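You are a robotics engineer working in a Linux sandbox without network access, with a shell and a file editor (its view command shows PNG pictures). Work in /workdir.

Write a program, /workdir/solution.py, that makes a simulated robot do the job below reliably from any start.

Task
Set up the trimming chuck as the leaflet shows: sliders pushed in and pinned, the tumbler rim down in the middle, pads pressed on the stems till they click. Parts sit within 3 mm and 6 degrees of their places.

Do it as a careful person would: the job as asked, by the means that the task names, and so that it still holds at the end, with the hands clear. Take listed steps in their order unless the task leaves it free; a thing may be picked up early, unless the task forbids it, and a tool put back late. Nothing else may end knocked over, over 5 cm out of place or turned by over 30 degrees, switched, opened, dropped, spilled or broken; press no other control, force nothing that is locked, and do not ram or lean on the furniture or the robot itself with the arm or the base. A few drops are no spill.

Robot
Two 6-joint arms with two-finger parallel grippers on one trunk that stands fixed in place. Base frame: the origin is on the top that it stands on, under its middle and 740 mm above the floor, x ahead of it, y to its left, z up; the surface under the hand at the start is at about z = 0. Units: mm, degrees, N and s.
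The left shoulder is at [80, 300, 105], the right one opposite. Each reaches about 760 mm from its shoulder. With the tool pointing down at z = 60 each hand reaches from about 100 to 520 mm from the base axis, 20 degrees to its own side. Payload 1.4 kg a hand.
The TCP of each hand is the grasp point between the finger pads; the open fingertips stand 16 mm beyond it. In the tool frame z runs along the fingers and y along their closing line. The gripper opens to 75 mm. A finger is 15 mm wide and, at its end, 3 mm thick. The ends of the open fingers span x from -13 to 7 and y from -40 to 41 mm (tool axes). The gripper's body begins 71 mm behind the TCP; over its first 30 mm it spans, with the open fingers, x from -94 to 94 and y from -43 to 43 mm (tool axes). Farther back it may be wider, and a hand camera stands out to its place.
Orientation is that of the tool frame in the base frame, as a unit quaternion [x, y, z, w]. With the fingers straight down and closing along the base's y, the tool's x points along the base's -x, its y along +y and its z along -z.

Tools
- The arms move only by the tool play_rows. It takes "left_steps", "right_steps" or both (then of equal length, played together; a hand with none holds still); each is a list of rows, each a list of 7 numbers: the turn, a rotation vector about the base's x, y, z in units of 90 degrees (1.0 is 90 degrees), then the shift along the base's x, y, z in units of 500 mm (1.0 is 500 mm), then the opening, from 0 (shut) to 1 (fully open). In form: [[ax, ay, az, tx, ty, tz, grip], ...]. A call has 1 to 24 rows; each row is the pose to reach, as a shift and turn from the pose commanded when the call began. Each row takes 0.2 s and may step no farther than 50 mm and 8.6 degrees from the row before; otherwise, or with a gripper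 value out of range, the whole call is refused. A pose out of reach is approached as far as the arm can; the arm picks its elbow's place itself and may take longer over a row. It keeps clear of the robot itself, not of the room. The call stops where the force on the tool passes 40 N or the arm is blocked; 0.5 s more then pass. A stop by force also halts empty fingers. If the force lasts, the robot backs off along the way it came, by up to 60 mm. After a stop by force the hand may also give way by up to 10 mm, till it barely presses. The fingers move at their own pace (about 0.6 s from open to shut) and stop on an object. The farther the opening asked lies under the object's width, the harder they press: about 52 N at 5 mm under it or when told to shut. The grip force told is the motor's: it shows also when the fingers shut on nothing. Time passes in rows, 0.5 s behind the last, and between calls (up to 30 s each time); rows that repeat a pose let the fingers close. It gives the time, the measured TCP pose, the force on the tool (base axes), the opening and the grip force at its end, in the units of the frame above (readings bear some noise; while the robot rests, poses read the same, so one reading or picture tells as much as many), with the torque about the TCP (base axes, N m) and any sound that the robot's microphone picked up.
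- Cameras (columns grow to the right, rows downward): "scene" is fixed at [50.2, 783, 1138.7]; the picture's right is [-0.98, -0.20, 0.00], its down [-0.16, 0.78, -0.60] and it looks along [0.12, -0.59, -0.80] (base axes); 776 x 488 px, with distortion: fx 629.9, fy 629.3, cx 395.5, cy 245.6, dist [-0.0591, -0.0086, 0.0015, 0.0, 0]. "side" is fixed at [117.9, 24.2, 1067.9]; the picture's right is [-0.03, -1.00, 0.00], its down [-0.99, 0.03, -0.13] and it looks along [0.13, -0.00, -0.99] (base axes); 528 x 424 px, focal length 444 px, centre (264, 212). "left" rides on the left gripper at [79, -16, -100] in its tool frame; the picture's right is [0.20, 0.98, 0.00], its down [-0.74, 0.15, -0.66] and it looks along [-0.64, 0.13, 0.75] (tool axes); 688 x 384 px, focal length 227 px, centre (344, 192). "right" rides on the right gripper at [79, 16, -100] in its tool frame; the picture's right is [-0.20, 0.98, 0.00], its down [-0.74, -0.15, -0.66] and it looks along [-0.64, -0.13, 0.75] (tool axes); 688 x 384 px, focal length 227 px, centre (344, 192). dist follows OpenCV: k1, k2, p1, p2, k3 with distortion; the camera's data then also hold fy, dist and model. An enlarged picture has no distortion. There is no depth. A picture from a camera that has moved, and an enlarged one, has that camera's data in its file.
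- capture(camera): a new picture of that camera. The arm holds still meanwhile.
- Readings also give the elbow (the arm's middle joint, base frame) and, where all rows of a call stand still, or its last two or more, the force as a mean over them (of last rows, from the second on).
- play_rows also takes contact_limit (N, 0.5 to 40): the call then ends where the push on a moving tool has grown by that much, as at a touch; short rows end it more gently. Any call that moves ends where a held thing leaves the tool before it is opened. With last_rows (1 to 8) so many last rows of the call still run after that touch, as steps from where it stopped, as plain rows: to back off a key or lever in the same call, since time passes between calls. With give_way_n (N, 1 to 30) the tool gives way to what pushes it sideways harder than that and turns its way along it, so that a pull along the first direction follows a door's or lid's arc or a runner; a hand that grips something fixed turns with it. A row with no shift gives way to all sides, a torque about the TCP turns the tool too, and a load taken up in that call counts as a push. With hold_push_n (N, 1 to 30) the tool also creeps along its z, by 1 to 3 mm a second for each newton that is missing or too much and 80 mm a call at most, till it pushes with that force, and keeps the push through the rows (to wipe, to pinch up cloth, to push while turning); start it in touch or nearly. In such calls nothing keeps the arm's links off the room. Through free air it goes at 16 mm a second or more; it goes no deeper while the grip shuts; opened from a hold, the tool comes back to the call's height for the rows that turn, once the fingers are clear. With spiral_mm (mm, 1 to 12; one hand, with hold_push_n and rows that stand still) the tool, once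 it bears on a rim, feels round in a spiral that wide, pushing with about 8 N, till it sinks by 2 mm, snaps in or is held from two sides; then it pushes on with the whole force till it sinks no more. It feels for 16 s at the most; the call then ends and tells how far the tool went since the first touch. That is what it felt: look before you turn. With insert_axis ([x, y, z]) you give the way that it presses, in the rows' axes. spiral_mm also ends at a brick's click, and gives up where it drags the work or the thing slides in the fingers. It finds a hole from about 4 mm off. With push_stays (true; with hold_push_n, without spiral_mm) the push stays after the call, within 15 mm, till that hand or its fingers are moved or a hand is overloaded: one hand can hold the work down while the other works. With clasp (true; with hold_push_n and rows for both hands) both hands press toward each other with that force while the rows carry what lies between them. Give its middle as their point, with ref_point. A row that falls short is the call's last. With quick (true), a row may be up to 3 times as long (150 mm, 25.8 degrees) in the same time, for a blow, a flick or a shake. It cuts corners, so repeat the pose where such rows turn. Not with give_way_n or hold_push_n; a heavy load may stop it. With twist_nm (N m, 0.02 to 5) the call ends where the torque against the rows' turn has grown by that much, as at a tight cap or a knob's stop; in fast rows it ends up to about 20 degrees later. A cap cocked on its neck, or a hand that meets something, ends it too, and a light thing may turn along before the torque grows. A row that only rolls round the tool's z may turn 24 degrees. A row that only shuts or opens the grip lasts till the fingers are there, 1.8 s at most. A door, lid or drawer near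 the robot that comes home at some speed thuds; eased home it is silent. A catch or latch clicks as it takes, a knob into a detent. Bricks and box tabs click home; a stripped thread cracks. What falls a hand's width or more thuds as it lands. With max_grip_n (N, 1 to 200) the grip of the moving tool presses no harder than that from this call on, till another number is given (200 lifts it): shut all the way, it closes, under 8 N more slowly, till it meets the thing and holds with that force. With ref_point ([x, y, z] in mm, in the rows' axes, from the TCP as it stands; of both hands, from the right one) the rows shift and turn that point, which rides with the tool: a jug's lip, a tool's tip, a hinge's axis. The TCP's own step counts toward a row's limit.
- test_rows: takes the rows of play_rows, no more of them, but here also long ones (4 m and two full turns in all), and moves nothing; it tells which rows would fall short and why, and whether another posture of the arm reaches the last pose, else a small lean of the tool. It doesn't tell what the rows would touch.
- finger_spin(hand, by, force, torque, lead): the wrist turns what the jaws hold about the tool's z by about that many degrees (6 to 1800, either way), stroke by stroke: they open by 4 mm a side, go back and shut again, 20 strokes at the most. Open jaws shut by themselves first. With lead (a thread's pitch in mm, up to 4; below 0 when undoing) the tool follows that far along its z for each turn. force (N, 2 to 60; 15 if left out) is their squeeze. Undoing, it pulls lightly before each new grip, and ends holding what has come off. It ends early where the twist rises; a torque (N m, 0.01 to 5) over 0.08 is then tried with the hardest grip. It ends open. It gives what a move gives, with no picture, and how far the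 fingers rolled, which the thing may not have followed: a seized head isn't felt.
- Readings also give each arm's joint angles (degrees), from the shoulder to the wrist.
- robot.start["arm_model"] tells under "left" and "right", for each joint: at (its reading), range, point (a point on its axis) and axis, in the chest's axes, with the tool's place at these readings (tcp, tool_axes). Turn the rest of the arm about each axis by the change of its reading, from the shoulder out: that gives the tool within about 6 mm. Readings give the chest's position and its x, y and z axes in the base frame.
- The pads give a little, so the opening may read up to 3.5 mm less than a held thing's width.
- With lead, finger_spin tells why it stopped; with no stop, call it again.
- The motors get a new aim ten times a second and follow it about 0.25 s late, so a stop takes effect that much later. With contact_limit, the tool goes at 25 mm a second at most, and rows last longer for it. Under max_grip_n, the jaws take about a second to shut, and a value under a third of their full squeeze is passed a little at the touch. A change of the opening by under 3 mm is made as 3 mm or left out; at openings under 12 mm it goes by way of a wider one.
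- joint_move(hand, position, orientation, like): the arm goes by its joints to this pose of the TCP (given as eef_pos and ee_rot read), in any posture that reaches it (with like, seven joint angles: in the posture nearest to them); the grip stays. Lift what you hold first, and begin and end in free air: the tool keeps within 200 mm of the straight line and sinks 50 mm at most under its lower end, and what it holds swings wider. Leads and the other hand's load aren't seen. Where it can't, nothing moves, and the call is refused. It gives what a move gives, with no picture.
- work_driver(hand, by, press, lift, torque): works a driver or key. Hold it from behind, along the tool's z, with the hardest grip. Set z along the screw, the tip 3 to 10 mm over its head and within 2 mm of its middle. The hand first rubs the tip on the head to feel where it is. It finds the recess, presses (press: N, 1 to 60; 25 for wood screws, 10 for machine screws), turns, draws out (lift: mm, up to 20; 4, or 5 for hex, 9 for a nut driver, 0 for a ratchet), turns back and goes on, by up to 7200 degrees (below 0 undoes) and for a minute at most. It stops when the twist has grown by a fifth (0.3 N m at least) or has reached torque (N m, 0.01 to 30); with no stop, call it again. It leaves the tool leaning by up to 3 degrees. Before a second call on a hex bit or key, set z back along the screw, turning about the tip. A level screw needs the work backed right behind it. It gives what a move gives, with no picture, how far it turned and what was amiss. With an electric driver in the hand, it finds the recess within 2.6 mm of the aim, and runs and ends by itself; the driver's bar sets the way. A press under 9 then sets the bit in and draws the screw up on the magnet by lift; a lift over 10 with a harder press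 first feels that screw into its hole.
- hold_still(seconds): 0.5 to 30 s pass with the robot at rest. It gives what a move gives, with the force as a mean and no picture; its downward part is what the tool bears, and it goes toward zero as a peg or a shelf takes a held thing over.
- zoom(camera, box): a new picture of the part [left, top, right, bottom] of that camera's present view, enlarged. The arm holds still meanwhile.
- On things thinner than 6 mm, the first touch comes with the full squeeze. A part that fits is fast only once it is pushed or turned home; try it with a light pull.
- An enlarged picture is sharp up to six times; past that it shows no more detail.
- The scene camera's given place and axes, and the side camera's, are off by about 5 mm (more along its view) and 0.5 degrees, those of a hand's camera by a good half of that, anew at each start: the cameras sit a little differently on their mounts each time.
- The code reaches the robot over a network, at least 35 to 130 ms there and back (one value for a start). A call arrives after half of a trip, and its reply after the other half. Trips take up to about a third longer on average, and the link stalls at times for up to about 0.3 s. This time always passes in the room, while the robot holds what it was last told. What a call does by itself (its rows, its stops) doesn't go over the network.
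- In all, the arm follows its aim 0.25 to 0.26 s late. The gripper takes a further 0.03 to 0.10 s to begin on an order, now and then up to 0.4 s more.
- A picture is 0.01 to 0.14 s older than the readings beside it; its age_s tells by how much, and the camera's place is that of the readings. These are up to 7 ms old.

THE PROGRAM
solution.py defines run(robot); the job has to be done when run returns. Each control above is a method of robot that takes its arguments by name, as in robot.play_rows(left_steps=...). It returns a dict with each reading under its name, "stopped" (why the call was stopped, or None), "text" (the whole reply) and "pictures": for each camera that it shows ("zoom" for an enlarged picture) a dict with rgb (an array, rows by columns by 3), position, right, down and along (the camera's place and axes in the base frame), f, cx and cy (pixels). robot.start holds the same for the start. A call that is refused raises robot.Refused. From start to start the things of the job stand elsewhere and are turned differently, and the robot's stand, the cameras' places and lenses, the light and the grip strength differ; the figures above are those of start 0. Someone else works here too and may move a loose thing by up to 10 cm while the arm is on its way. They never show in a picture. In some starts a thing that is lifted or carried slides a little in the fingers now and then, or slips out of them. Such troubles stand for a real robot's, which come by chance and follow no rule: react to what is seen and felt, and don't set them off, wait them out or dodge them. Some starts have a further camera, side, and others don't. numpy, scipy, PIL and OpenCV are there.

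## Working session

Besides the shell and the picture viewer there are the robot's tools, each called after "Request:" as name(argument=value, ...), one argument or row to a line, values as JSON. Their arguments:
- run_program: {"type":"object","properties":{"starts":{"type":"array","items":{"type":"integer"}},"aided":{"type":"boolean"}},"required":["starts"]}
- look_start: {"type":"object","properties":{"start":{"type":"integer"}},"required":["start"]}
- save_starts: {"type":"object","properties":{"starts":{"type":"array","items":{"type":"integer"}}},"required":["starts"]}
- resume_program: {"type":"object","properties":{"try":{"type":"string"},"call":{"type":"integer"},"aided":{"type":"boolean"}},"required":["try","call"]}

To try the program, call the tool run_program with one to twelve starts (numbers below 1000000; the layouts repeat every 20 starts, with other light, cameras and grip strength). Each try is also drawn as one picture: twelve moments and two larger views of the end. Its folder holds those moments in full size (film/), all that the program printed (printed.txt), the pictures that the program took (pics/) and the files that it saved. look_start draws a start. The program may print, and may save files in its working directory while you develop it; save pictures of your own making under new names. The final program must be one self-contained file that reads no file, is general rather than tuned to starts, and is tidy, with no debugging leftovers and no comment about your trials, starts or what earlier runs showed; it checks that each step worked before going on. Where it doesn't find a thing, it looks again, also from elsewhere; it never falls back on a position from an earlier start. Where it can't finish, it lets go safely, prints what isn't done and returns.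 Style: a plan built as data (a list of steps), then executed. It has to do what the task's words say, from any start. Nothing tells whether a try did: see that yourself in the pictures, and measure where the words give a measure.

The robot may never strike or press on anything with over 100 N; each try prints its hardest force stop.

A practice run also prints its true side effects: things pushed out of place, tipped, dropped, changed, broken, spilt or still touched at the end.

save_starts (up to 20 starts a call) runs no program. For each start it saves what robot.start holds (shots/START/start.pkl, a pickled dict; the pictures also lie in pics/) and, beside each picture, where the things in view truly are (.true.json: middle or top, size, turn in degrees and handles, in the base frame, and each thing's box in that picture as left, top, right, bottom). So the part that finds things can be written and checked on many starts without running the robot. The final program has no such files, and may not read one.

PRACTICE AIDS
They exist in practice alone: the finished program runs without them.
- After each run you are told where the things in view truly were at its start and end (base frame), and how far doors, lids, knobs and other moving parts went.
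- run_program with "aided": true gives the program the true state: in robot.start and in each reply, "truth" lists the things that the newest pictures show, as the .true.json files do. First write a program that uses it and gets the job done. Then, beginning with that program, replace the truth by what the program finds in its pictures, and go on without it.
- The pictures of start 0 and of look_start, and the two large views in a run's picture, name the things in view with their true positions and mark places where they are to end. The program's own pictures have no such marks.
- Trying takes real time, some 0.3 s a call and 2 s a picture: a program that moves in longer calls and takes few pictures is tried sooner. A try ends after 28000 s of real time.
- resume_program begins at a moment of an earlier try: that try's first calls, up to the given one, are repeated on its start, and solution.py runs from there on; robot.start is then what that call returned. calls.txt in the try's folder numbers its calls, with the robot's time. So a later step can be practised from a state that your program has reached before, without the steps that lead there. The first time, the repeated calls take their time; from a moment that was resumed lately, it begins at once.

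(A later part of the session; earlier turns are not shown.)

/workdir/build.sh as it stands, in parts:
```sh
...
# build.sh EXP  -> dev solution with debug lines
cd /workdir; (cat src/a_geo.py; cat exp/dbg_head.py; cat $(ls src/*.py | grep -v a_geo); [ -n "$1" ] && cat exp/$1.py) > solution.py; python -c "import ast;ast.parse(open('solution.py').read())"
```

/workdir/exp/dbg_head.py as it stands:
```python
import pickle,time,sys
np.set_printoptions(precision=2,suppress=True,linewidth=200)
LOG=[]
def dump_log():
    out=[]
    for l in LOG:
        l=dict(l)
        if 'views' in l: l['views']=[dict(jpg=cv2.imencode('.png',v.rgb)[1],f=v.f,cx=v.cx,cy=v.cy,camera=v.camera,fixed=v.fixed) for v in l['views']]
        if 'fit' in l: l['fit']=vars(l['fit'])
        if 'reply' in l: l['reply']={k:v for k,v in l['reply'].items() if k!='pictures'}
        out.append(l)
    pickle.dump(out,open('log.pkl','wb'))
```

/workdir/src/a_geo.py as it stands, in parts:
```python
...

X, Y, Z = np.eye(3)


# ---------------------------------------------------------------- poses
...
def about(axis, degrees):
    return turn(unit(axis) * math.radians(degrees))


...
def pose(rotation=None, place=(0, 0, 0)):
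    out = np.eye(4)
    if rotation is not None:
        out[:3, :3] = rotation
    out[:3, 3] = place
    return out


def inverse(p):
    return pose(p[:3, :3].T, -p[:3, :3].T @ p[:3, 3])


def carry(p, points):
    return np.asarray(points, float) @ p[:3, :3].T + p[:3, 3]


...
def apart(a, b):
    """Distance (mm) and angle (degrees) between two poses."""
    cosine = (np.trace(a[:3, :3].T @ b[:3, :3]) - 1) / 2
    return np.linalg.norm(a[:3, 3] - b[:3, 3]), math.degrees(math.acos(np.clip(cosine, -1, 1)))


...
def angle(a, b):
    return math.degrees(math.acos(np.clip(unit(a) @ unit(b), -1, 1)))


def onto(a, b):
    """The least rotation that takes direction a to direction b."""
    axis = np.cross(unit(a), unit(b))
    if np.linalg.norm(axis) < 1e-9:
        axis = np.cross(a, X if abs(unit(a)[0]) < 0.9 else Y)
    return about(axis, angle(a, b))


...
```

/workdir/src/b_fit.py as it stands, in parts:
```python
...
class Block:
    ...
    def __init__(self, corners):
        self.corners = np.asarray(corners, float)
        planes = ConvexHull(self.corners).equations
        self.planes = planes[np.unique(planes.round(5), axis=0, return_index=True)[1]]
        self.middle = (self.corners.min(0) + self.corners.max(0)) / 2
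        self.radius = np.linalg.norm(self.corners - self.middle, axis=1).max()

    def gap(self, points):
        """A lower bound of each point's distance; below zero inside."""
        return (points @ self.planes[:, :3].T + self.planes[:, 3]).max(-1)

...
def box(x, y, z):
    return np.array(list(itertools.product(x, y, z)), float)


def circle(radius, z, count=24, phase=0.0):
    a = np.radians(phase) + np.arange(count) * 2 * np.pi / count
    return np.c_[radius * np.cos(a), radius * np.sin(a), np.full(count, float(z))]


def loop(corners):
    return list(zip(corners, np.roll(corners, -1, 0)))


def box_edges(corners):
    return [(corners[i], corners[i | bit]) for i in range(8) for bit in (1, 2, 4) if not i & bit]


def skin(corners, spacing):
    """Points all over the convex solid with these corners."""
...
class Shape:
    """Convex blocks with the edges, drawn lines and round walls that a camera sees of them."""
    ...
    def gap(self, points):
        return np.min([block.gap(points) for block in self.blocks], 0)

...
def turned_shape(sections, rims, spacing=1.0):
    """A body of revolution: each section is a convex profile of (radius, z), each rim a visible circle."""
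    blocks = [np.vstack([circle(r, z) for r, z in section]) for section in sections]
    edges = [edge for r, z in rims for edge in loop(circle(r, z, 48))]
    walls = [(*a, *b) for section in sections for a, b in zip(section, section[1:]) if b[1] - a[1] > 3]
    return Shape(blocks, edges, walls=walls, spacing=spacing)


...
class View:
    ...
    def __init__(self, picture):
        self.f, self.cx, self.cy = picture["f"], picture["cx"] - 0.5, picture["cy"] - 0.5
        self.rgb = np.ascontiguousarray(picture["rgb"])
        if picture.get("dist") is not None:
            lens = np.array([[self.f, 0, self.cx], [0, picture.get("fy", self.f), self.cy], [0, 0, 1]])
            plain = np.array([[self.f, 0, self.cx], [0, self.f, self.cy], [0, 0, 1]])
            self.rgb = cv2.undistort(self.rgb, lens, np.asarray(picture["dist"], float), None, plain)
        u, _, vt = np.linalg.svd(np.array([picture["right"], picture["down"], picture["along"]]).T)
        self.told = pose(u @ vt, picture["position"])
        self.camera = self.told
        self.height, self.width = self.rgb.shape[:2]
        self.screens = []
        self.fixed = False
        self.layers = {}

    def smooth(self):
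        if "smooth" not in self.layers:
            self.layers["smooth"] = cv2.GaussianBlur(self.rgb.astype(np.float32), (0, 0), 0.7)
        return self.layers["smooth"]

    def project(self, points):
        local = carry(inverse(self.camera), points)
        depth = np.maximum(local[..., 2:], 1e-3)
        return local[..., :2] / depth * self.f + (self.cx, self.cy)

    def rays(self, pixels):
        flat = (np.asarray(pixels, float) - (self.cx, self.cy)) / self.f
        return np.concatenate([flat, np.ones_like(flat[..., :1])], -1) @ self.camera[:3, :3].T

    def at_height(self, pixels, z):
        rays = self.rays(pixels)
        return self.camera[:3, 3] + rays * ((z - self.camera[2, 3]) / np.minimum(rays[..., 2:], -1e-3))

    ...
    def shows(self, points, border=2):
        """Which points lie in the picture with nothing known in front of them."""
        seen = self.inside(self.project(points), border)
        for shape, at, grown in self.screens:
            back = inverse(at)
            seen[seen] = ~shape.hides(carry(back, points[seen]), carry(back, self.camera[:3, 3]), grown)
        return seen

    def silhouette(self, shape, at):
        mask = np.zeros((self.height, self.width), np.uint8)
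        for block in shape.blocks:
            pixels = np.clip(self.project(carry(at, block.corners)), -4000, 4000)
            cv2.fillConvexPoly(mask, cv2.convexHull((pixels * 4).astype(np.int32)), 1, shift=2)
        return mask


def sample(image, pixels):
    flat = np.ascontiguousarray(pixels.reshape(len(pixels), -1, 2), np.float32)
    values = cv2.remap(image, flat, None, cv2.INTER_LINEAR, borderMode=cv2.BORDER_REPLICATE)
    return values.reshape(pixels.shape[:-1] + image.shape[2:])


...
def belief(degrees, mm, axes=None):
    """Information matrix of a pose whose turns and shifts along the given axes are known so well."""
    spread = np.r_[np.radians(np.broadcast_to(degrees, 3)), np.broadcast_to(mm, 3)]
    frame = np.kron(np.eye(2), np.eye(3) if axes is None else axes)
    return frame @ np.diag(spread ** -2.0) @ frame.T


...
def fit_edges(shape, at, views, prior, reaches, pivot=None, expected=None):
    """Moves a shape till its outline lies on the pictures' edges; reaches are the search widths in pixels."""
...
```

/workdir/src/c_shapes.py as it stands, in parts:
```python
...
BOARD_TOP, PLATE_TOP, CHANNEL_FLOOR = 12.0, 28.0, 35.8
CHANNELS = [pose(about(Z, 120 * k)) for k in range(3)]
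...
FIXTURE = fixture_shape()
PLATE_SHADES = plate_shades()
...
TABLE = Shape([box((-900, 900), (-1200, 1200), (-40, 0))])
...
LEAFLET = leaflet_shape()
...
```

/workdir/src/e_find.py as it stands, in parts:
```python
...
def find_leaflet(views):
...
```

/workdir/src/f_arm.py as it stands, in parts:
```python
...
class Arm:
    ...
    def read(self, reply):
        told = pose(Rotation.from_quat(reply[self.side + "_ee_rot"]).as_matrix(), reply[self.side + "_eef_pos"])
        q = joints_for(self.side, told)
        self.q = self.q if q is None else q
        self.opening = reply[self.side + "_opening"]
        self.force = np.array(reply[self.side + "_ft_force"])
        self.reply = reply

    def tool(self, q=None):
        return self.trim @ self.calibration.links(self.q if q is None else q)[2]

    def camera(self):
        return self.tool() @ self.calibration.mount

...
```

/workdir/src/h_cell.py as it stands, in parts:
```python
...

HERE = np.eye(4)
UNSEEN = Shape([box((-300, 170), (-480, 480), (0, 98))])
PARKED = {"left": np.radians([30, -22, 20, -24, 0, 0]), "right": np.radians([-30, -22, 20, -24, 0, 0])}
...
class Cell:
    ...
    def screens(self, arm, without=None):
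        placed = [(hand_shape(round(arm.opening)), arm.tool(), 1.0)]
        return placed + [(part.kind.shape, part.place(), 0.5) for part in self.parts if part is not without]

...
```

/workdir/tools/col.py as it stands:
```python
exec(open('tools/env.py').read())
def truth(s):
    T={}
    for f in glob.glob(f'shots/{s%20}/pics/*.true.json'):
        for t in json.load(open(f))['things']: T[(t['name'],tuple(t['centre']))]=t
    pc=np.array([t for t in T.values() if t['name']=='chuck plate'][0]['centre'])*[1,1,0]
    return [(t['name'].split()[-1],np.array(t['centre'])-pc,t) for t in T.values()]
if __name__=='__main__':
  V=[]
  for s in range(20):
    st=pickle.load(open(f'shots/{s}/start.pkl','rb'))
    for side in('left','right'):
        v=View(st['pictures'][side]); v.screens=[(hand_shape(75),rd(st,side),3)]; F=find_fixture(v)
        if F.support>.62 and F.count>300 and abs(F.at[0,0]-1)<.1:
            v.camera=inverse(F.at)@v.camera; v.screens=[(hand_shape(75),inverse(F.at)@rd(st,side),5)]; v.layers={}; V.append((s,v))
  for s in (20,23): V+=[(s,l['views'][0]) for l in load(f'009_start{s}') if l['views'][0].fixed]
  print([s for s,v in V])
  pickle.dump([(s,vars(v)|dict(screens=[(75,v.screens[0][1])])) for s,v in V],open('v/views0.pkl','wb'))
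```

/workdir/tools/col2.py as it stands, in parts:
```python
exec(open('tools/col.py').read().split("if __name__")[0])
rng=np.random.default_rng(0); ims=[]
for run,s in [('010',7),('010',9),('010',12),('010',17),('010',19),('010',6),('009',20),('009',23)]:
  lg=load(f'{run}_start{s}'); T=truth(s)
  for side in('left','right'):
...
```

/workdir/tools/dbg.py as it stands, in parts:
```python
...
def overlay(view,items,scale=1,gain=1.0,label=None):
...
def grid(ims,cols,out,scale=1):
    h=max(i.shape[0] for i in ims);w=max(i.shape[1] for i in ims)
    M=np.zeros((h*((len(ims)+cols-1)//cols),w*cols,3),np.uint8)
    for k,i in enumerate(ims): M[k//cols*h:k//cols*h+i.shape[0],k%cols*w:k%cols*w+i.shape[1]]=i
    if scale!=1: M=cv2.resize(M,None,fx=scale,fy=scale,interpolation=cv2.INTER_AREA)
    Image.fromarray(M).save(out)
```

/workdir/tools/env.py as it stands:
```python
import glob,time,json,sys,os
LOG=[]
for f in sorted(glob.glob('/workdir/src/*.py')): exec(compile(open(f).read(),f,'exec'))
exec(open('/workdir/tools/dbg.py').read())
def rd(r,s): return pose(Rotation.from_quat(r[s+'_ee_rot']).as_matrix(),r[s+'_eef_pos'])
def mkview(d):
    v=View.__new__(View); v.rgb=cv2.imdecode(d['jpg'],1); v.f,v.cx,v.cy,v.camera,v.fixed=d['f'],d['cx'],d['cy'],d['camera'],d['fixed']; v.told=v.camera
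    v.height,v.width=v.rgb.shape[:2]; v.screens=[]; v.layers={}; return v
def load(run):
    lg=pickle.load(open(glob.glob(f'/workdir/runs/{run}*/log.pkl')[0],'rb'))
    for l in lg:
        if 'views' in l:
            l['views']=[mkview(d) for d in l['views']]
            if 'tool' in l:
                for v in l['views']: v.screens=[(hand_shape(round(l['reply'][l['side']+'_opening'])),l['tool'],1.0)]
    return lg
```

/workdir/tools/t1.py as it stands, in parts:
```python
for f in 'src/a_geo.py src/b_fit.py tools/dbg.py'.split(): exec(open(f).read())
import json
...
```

View /workdir/v/a.png

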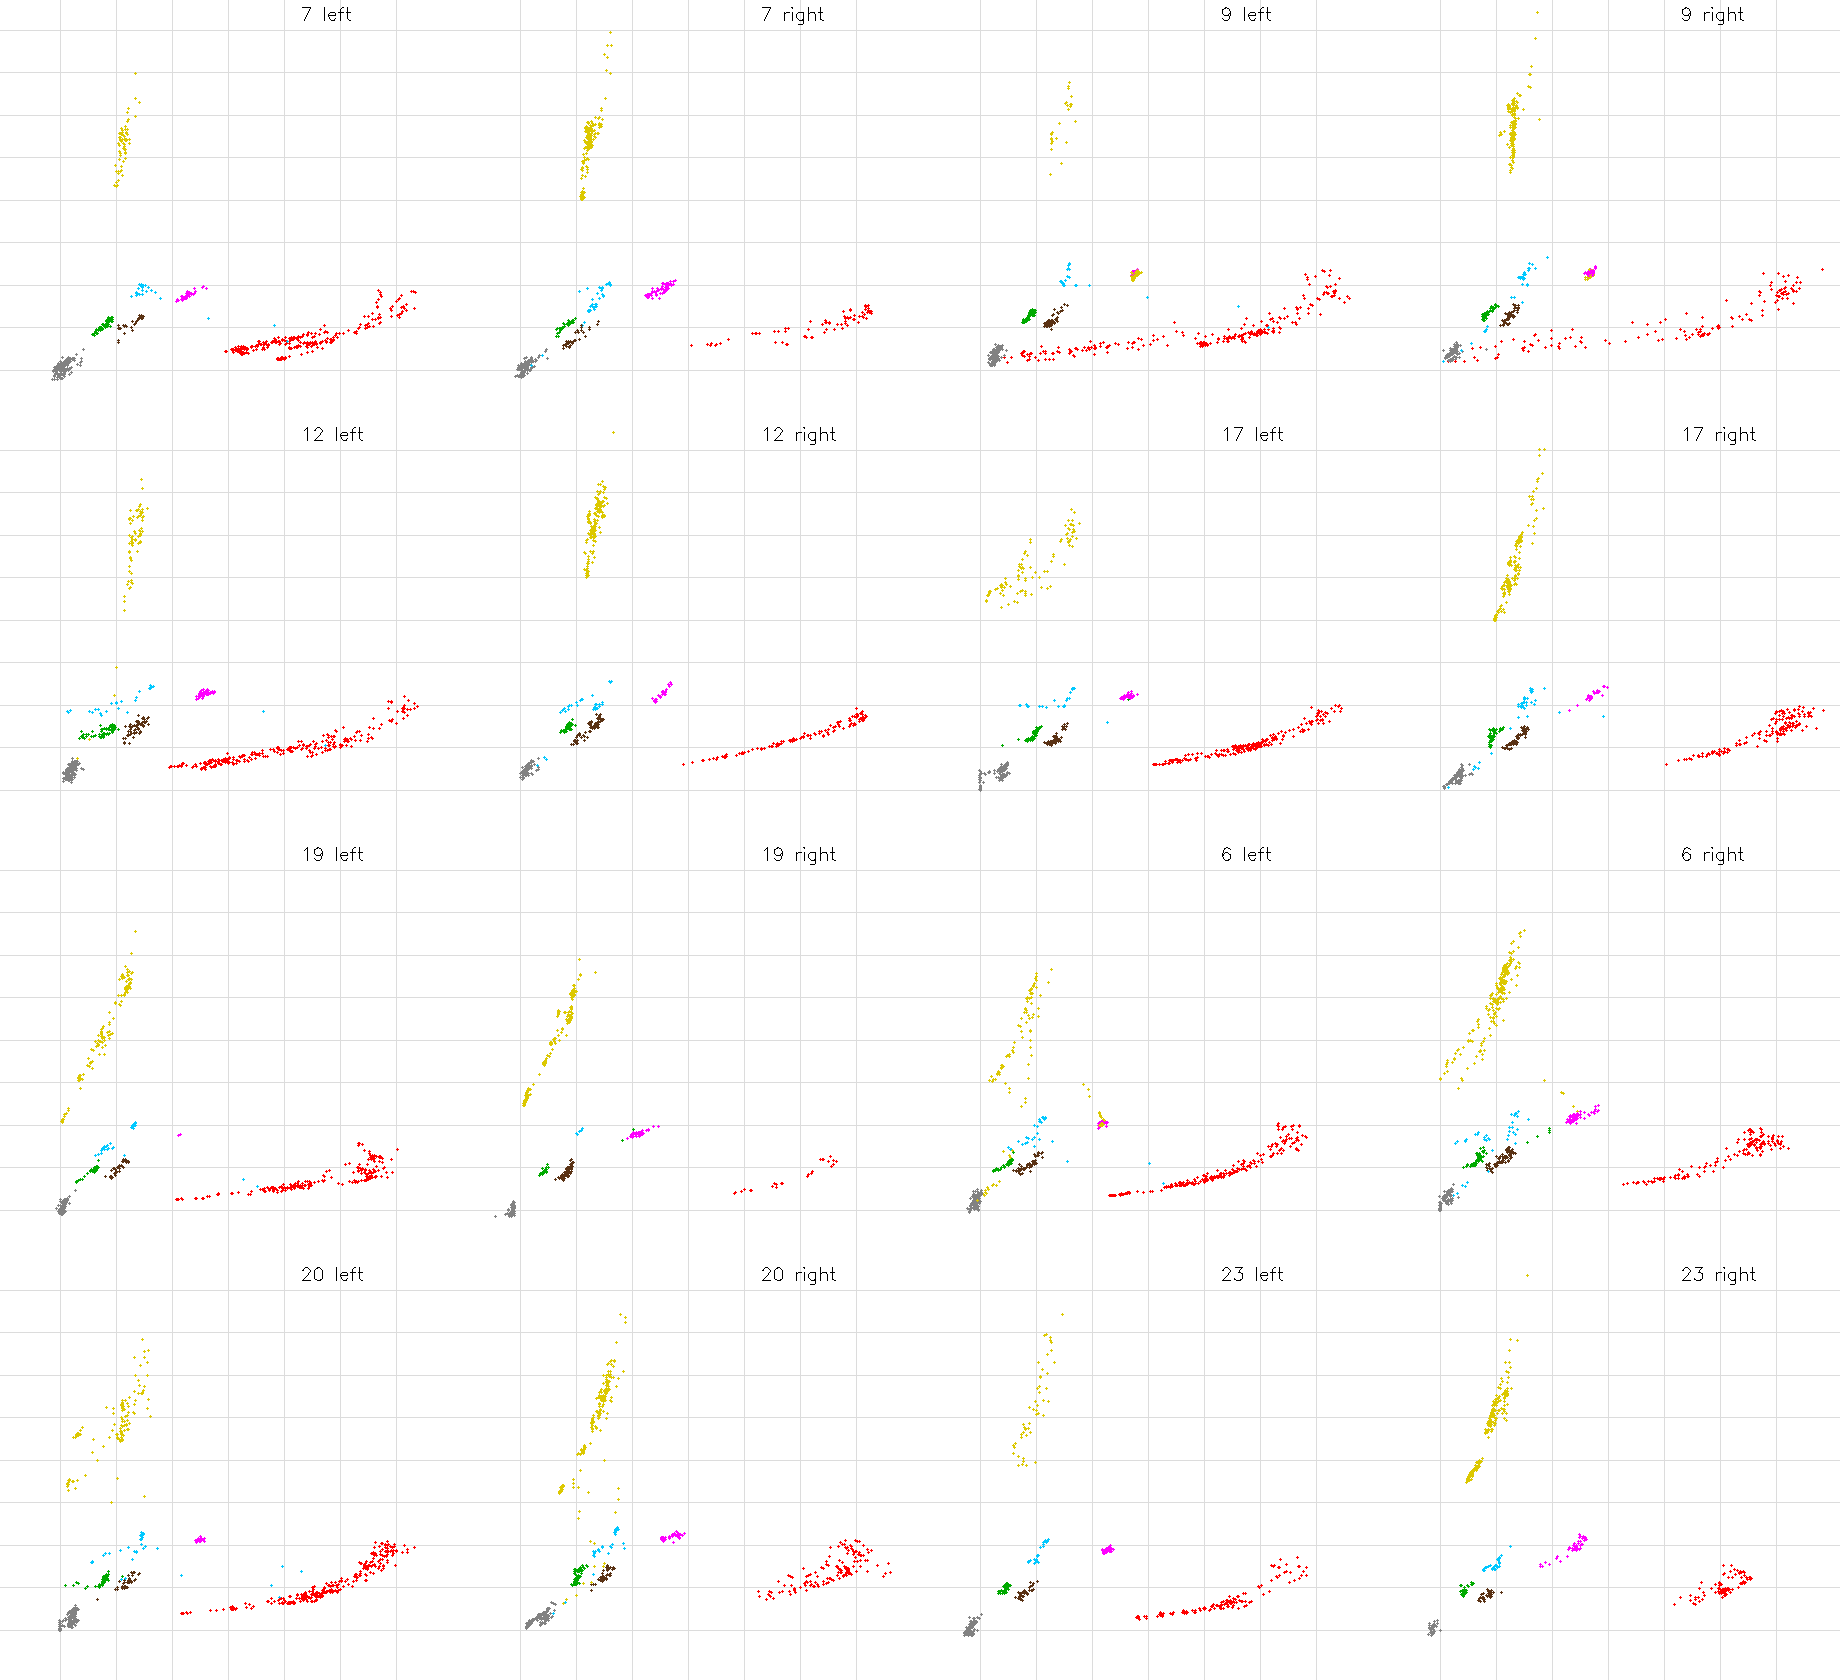

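```bash
cd /workdir && cat > src/c_xparts.py <<'E'


# ---------------------------------------------------------------- the parts
# Each part's origin is the middle of its foot, with z up as it sits in the chuck.

def slider_shape():
    def flange(z):
        return np.array([(-27, -13, z), (-24, -15, z), (27, -15, z), (27, 15, z), (-24, 15, z), (-27, 13, z)], float)

    deck, tower = box((-3.2, 27), (-11, 11), (3.8, 7.8)), box((-27, -3.2), (-11, 11), (3.8, 28))
    edges = loop(flange(0)) + loop(flange(3.8))[:5] + list(zip(flange(0), flange(3.8))) + box_edges(tower)
    edges += [edge for edge in box_edges(deck) if edge[1][0] > 0]
    edges += loop(circle(7, 28, 16) + [STEM_HOLE, 0, 0]) + loop(circle(3.75, 7.8, 12) + [PIN_HOLE, 0, 0])
    return Shape([np.vstack([flange(0), flange(3.8)]), deck, tower], edges, spacing=0.94)


def leanings(*tilts, spins=(0,)):
    """Rotations that tip a part by each tilt towards all sides."""
    return [about(Z, side) @ about(Y, tilt) @ about(Z, spin - side) for tilt in tilts for spin in spins
            for side in (range(0, 360, 15 if tilt > 60 else 45) if tilt % 180 else (0,))]


class Kind:
    """What all parts of one sort share.

    tint: how surely a pixel has their colour, from the logarithms of red over green and green over blue.
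    rests: the ways in which they may lie.  seats: their places in the chuck.  racked: their places in a rack."""

    def __init__(self, name, shape, tint, rests, seats, painted=None, racked=(), round=True):
        self.name, self.shape, self.tint, self.rests, self.seats = name, shape, tint, rests, seats
        self.painted, self.racked, self.round = painted or shape, racked, round
        self.skin = np.vstack([skin(block.corners[::1 if len(block.corners) < 20 else 2], 5) for block in shape.blocks])


def in_channels(radius, z):
    return [channel @ pose(None, (radius, 0, z)) for channel in CHANNELS]


STEM_HOLE, PIN_HOLE, SLIDER_HOME = -16.5, 15.0, 59.0
PIN_HEAD = [(9, 15), (9, 31), (7, 33)]
YAWS = range(0, 360, 15)

SLIDER = Kind("slider", slider_shape(), lambda u, v: -0.4 - u - v,
              leanings(0, 22, spins=YAWS) + [about(Z, yaw) @ about(axis, tilt) for yaw in YAWS for axis, tilt in
                                             ((X, 99), (X, -99), (Y, -90), (Y, 146))],
              in_channels(SLIDER_HOME, CHANNEL_FLOOR), round=False)
PIN = Kind("pin", turned_shape([[(2, 0), (3, 1), (3, 15)], PIN_HEAD], [(3, 1)] + PIN_HEAD),
           lambda u, v: np.minimum(u - 0.33, (0.55 * u - v) * 1.5), leanings(0, 25, 70, 90, 180),
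           in_channels(SLIDER_HOME + PIN_HOLE, 28.7), turned_shape([PIN_HEAD], []),
           [pose(None, (x, 265, 12.9)) for x in (90, 35, -20)])
STEM = Kind("stem", turned_shape([[(5, 0), (6, 1), (6, 48)], [(4, 48), (4, 59), (3, 60)]],
                                 [(6, 1), (6, 48), (4, 48), (4, 59), (3, 60)]), None, leanings(0, 90),
            in_channels(SLIDER_HOME + STEM_HOLE, 42), racked=[pose(None, (x, -175, 12)) for x in (90, 40, -10)])
TUMBLER = Kind("tumbler", turned_shape([[(28, 0), (21.2, 83), (19.3, 85)]], [(28, 0), (21.2, 83), (19.3, 85)], 1.5),
               lambda u, v: np.minimum(np.minimum(u - 0.34, v - 0.6 * u), 0.8 - v), leanings(0, 16, 95, 180),
               [pose(None, (0, 0, PLATE_TOP))])
PAD = Kind("pad", turned_shape([[(15, 0), (17, 2), (17, 18), (15, 20)]], [(4.5, 0), (15, 0), (17, 2), (17, 18), (15, 20)]),
           lambda u, v: (v - 1.2 * u - 0.45) / 2, leanings(0, 20, 40, 90, 140, 180),
           in_channels(SLIDER_HOME + STEM_HOLE, 90))
KINDS = [SLIDER, PIN, STEM, TUMBLER, PAD]


class Part:
    """One part: where it lies, or which arm holds it and how."""

    def __init__(self, kind, at, merit=0.0):
        self.kind, self.at, self.merit = kind, at, merit
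        self.doubt = 3.0
        self.holder, self.in_hand = None, None
        self.seat = None

    def place(self):
        return self.holder.tool() @ self.in_hand if self.holder else self.at

    def middle(self):
        return carry(self.place(), self.kind.shape.middle)

    def corners(self):
        return carry(self.place(), self.kind.shape.corners)

    def skin_in_hand(self):
        return carry(self.in_hand, self.kind.skin)
E
cat >> src/e_find.py <<'E'


# ---------------------------------------------------------------- finding parts

GROUND = Shape([block.corners for block in TABLE.blocks + FIXTURE.blocks])
WORK_AREA = np.array([[-300, -470], [230, 440]])


def colour_ratios(rgb):
    light = np.log(rgb + 4)
    return light[..., :2] - light[..., 1:]


def plate_colour(views):
    """The colour cast of a camera, from the grey plate."""
    points = PLATE_SHADES[0][PLATE_SHADES[1] == 1]
    seen = [sample(view.smooth(), view.project(points))[view.shows(points), 0] for view in views]
    return np.median(colour_ratios(np.vstack(seen)), 0)


def paint(kind, view):
    """For each pixel, from -1 where it hasn't a kind's colour to 1 where it has."""
    if kind.name not in view.layers:
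        u, v = np.moveaxis(colour_ratios(view.smooth()) - view.cast, -1, 0)
        view.layers[kind.name] = np.clip(kind.tint(u, v) / 0.04, -1, 1) * (view.smooth().max(2) > 22)
    return view.layers[kind.name].astype(np.float32)


def open_pixels(view, distance):
    """Pixels where nothing known stands in front of something this far from the camera."""
    free = np.ones((view.height, view.width), np.uint8)
    for shape, at, _ in view.screens:
        if shape.radius > 100 or np.linalg.norm(carry(at, shape.middle) - view.camera[:3, 3]) < distance:
            free &= 1 - view.silhouette(shape, at)
    return cv2.erode(free, np.ones((3, 3)))


def colour_agreement(kind, at, view):
    """The share of a part's picture that has its colour, less the share of a band round it; and how much is in view."""
    small = view.around(carry(at, kind.painted.middle), kind.painted.radius * 1.5, 64)
    free = open_pixels(small, np.linalg.norm(carry(at, kind.shape.middle) - view.camera[:3, 3])) * small.valid
    whole = small.silhouette(kind.painted, at)
    others = [small.silhouette(shape, place) for shape, place, _ in view.screens if shape is kind.shape]
    inside, band = whole * free, (cv2.dilate(whole, np.ones((7, 7))) - whole) * free * (1 - np.max(others + [0 * whole], 0))
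    colour = (paint(kind, small) + 1) / 2
    return ((colour * inside).sum() / (inside.sum() + 1) - (colour * band).sum() / (band.sum() + 20),
            inside.sum() / (whole.sum() + 1))


def height_over_ground(kind, at):
    return GROUND.gap(carry(at, kind.skin)).min()


def is_upright(at):
    return at[2, 2] > 0.9995


def refit(kind, at, view, mm=3.0, degrees=8.0):
    """Fits a part near a guess. One that stands upright stays so, at its height."""
    prior = belief((0.2, 0.2, degrees), (mm, mm, 0.7)) if is_upright(at) else belief(degrees, mm)
    scale = view.f / np.linalg.norm(at[:3, 3] - view.camera[:3, 3])
    if scale > 3:
        small = view.around(carry(at, kind.shape.middle), kind.shape.radius + 12, int(4 * (kind.shape.radius + 12)))
        start = fit_edges(kind.shape, at, [small], prior, [2 * mm, mm + 1, 3]).at
        return fit_edges(kind.shape, start, [view], prior, [scale, 4, 3], expected=at)
    return fit_edges(kind.shape, at, [view], prior, [max(3, mm * scale), 3, 2])


def merit(kind, fit, view):
    """How well a view bears out a fitted part: near 1 for a true one."""
    racked = any(apart(fit.at, seat)[0] < 3 for seat in kind.racked)
    afloat = 0 if racked else max(0, abs(height_over_ground(kind, fit.at)) - 2) / 15
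    if kind.tint is None:
        return fit.support - afloat
    agreement, share = colour_agreement(kind, fit.at, view)
    return (fit.support + agreement) / 2 * min(1, 0.4 + share) - afloat - 0.04 * (not is_upright(fit.at))


def recognise(kind, view, pixel, tries):
    """The pose that best explains a patch of a kind's colour, and its merit."""
    middle = kind.painted.middle
    rough = view.at_height(pixel, BOARD_TOP + middle[2])
    small = view.around(rough, kind.painted.radius * 2.4, 84)
    signal = paint(kind, small) * open_pixels(small, np.linalg.norm(rough - view.camera[:3, 3])) * small.valid
    floors = [0.0, BOARD_TOP] + [PLATE_TOP, CHANNEL_FLOOR] * bool(np.hypot(rough[0], rough[1]) < 150)
    guesses = []
    for rest, floor in itertools.product(kind.rests, floors):
        height = floor - ((kind.shape.corners - middle) @ rest[2]).min()
        at = pose(rest, small.at_height(np.array([small.cx, small.cy]), height) - rest @ middle)
        stamp = small.silhouette(kind.painted, at)[18:-18, 18:-18].astype(np.float32)
        _, score, _, corner = cv2.minMaxLoc(cv2.matchTemplate(signal, stamp, cv2.TM_CCORR))
        place = small.at_height(np.array([small.cx, small.cy]) + corner - 18, height)
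        guesses.append((score, pose(rest, place - rest @ middle)))
    guesses = [at for _, at in sorted(guesses, key=lambda guess: -guess[0])]
    guesses = [at for at in guesses[:40 * tries] if abs(height_over_ground(kind, at)) < (3 if is_upright(at) else 6)]
    chosen = [seat for seat in kind.racked if np.linalg.norm(carry(seat, middle) - rough) < 25]
    chosen += [at for at in guesses if is_upright(at)][:1]
    for at in guesses:
        if len(chosen) <= tries and all(differ(kind, at, other, 5, 25) for other in chosen):
            chosen.append(at)
    fits = [refit(kind, at, view) for at in chosen]
    return max([(fit.at, merit(kind, fit, view)) for fit in fits] + [(HERE, -1)], key=lambda found: found[1])


def offset(kind, a, b):
    """How far two poses of a part lie apart (mm, degrees); a round part's turn about its axis doesn't count."""
    distance = np.linalg.norm(carry(a, kind.shape.middle) - carry(b, kind.shape.middle))
    return distance, angle(a[:3, 2], b[:3, 2]) if kind.round else apart(a, b)[1]


def differ(kind, a, b, mm, degrees):
    distance, turned = offset(kind, a, b)
    return distance > mm or turned > degrees


def patches(kind, view):
    """The middles of patches of a kind's colour that nothing known explains and that may be such a part."""
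    coloured = (paint(kind, view) > 0).astype(np.uint8)
    for shape, at, _ in view.screens:
        if shape is kind.shape or shape.radius > 100:
            coloured &= 1 - cv2.dilate(view.silhouette(shape, at), np.ones((5, 5)))
    count, labels, stats, middles = cv2.connectedComponentsWithStats(cv2.morphologyEx(coloured, cv2.MORPH_OPEN, np.ones((3, 3))))
    found = []
    for k in np.argsort(-stats[1:, 4]) + 1:
        place = view.at_height(middles[k], BOARD_TOP + kind.painted.middle[2])
        depth = carry(inverse(view.camera), place)[2]
        size = stats[k, 4] / (view.f * kind.painted.radius / depth) ** 2
        within = (place[:2] > WORK_AREA[0]).all() and (place[:2] < WORK_AREA[1]).all()
        if within and 0.35 < size < 12 and np.linalg.norm(place - view.camera[:3, 3]) < 400:
            found.append(middles[k])
    return found
E
python - <<'E'
s=open('src/b_fit.py').read()
s=s.replace('''    def smooth(self):
''','''    def around(self, point, radius, size):
        """A small square view, as if the camera were turned to a point and showed so many mm round it."""
        small = copy.copy(self)
        sight = point - self.camera[:3, 3]
        small.camera = pose(onto(self.camera[:3, 2], sight) @ self.camera[:3, :3], self.camera[:3, 3])
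        small.f, small.cx, small.cy = size / 2 * np.linalg.norm(sight) / radius, (size - 1) / 2, (size - 1) / 2
        small.width, small.height, small.layers = size, size, {}
        pixels = self.project(small.camera[:3, 3] + small.rays(np.dstack(np.meshgrid(np.arange(size), np.arange(size)))))
        small.rgb, small.valid = sample(self.smooth() if self.f > 1.5 * small.f else self.rgb, pixels), self.inside(pixels, 0)
        return small

    def smooth(self):
''')
s=s.replace("        self.fixed = False\n","        self.fixed = False\n        self.cast = np.zeros(2)\n")
s=s.replace('''        for block in shape.blocks:
            pixels = np.clip(self.project(carry(at, block.corners)), -4000, 4000)
            cv2.fillConvexPoly(mask, cv2.convexHull((pixels * 4).astype(np.int32)), 1, shift=2)
''','''        pixels = (np.clip(self.project(carry(at, shape.corners)), -4000, 4000) * 4).astype(np.int32)
        for corners in np.split(pixels, shape.ends[:-1]):
            cv2.fillConvexPoly(mask, cv2.convexHull(corners), 1, shift=2)
''')
s=s.replace("        self.middle = (self.corners.min(0) + self.corners.max(0)) / 2\n        self.radius = np.linalg.norm(self.corners - self.middle, axis=1).max()\n\n    def gap(self, points):\n        return np.min(","        self.ends = np.cumsum([len(block.corners) for block in self.blocks])\n        self.middle = (self.corners.min(0) + self.corners.max(0)) / 2\n        self.radius = np.linalg.norm(self.corners - self.middle, axis=1).max()\n\n    def gap(self, points):\n        return np.min(")
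open('src/b_fit.py','w').write(s)
s=open('src/h_cell.py').read().replace("HERE = np.eye(4)\n","");open('src/h_cell.py','w').write(s)
s=open('src/a_geo.py').read().replace("X, Y, Z = np.eye(3)\n","X, Y, Z = np.eye(3)\nHERE = np.eye(4)\n");open('src/a_geo.py','w').write(s)
E
cat > tools/det.py <<'E'
exec(open('tools/col.py').read().split("if __name__")[0])
ims=[]
for run,s in [('010',7),('010',9),('010',12),('010',17),('010',19),('010',6),('009',20),('009',23)]:
  lg=load(f'{run}_start{s}'); T=truth(s); t0=time.time()
  cast={sd:plate_colour([l['views'][0] for l in lg if l['side']==sd][:4]) for sd in('left','right')}
  leaf=find_leaflet([l['views'][0] for l in lg[:8]]).at; out=[]
  for i,l in enumerate(lg):
    v=l['views'][0]; v.cast=cast[l['side']]; v.screens.append((LEAFLET,leaf,0)); items=[]
    for kind in KINDS:
        if kind.tint is None: continue
        for px in patches(kind,v):
            at,m=recognise(kind,v,px,3); c=carry(at,kind.shape.middle)
            n,ct,t=min([x for x in T if x[0]==kind.name],key=lambda x:np.linalg.norm(x[1]-c))
            out.append((kind.name,m,np.linalg.norm(ct-c),angle(at[:3,2],Z),t['tilt'],i)); items.append((kind.shape,at))
    if s==int(sys.argv[1]): v.screens=v.screens[:1]; ims.append(overlay(v,items,label=str(i)))
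  print(s,'%.1f s'%(time.time()-t0),len(out),'good',sum(o[2]<4 and abs(o[3]-o[4])<12 for o in out),'lowgood',np.array([o[1] for o in out if o[2]<4 and abs(o[3]-o[4])<12 and o[1]<.7]))
  print('   ',' '.join('%s#%d:%.2f,%.0fmm,%.0f/%d'%(o[0][:3],o[5],*o[1:5]) for o in out if not(o[2]<4 and abs(o[3]-o[4])<12)))
grid(ims[2:14],3,'v/a.png',.9)
E
python tools/det.py 17
```

```text
Traceback (most recent call last):
  File "/workdir/tools/det.py", line 5, in <module>
    cast={sd:plate_colour([l['views'][0] for l in lg if l['side']==sd][:4]) for sd in('left','right')}
             ~~~~~~~~~~~~^^^^^^^^^^^^^^^^^^^^^^^^^^^^^^^^^^^^^^^^^^^^^^^^^^
  File "/workdir/src/e_find.py", line 48, in plate_colour
    return np.median(colour_ratios(np.vstack(seen)), 0)
                                   ~~~~~~~~~^^^^^^
ValueError: all the input array dimensions except for the concatenation axis must match exactly, but along dimension 1, the array at index 0 has size 146 and the array at index 1 has size 144
```

```bash
cd /workdir && ls -la src exp tools && wc -l src/*.py && cat build.sh
```

```text
exp:
total 36
drwxr-xr-x  2 agent agent 4096 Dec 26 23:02 .
drwxr-xr-x 10 agent agent 4096 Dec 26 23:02 ..
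-rw-r--r--  1 agent agent 1939 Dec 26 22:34 base0.py
-rw-r--r--  1 agent agent  504 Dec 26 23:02 dbg_head.py
-rw-r--r--  1 agent agent 1244 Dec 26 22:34 e1.py
-rw-r--r--  1 agent agent 2412 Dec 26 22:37 e2.py
-rw-r--r--  1 agent agent  856 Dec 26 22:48 e3.py
-rw-r--r--  1 agent agent 1099 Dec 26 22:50 e4.py
-rw-r--r--  1 agent agent 1054 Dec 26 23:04 e5.py

src:
total 88
drwxr-xr-x  2 agent agent  4096 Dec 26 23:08 .
drwxr-xr-x 10 agent agent  4096 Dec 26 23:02 ..
-rw-r--r--  1 agent agent  4669 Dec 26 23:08 a_geo.py
-rw-r--r--  1 agent agent 17360 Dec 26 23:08 b_fit.py
-rw-r--r--  1 agent agent  6503 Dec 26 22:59 c_shapes.py
-rw-r--r--  1 agent agent  4164 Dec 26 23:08 c_xparts.py
-rw-r--r--  1 agent agent  3604 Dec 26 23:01 d_cal.py
-rw-r--r--  1 agent agent  8267 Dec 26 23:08 e_find.py
-rw-r--r--  1 agent agent  6030 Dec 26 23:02 f_arm.py
-rw-r--r--  1 agent agent  4067 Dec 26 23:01 g_room.py
-rw-r--r--  1 agent agent  7437 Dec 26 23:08 h_cell.py

tools:
total 92
drwxr-xr-x  2 agent agent 4096 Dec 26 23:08 .
drwxr-xr-x 10 agent agent 4096 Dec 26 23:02 ..
-rw-r--r--  1 agent agent 1442 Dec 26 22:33 am.py
-rw-r--r--  1 agent agent 1956 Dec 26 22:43 ba.py
-rw-r--r--  1 agent agent 2194 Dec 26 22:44 cal.py
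-rw-r--r--  1 agent agent 1039 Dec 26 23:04 col.py
-rw-r--r--  1 agent agent 1998 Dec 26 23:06 col2.py
-rw-r--r--  1 agent agent 1033 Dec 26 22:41 dbg.py
-rw-r--r--  1 agent agent 1325 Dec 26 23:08 det.py
-rw-r--r--  1 agent agent  845 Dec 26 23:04 env.py
-rw-r--r--  1 agent agent 4572 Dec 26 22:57 fi.py
-rw-r--r--  1 agent agent 1607 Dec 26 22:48 gr.py
-rw-r--r--  1 agent agent  699 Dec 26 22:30 lay.py
-rw-r--r--  1 agent agent  633 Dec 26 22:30 mont.py
-rw-r--r--  1 agent agent 4385 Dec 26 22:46 st1.py
-rw-r--r--  1 agent agent 1055 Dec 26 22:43 st2.py
-rw-r--r--  1 agent agent 2005 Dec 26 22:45 st3.py
-rw-r--r--  1 agent agent 1027 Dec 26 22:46 st4.py
-rw-r--r--  1 agent agent 3047 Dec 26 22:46 st5.py
-rw-r--r--  1 agent agent  702 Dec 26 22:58 t1.py
-rw-r--r--  1 agent agent 1118 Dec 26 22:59 t2.py
  138 src/a_geo.py
  345 src/b_fit.py
  125 src/c_shapes.py
   82 src/c_xparts.py
   83 src/d_cal.py
  161 src/e_find.py
  124 src/f_arm.py
   75 src/g_room.py
  138 src/h_cell.py
 1271 total
#!/bin/bash
# build.sh EXP  -> dev solution with debug lines
cd /workdir; (cat src/a_geo.py; cat exp/dbg_head.py; cat $(ls src/*.py | grep -v a_geo); [ -n "$1" ] && cat exp/$1.py) > solution.py; python -c "import ast;ast.parse(open('solution.py').read())"
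```

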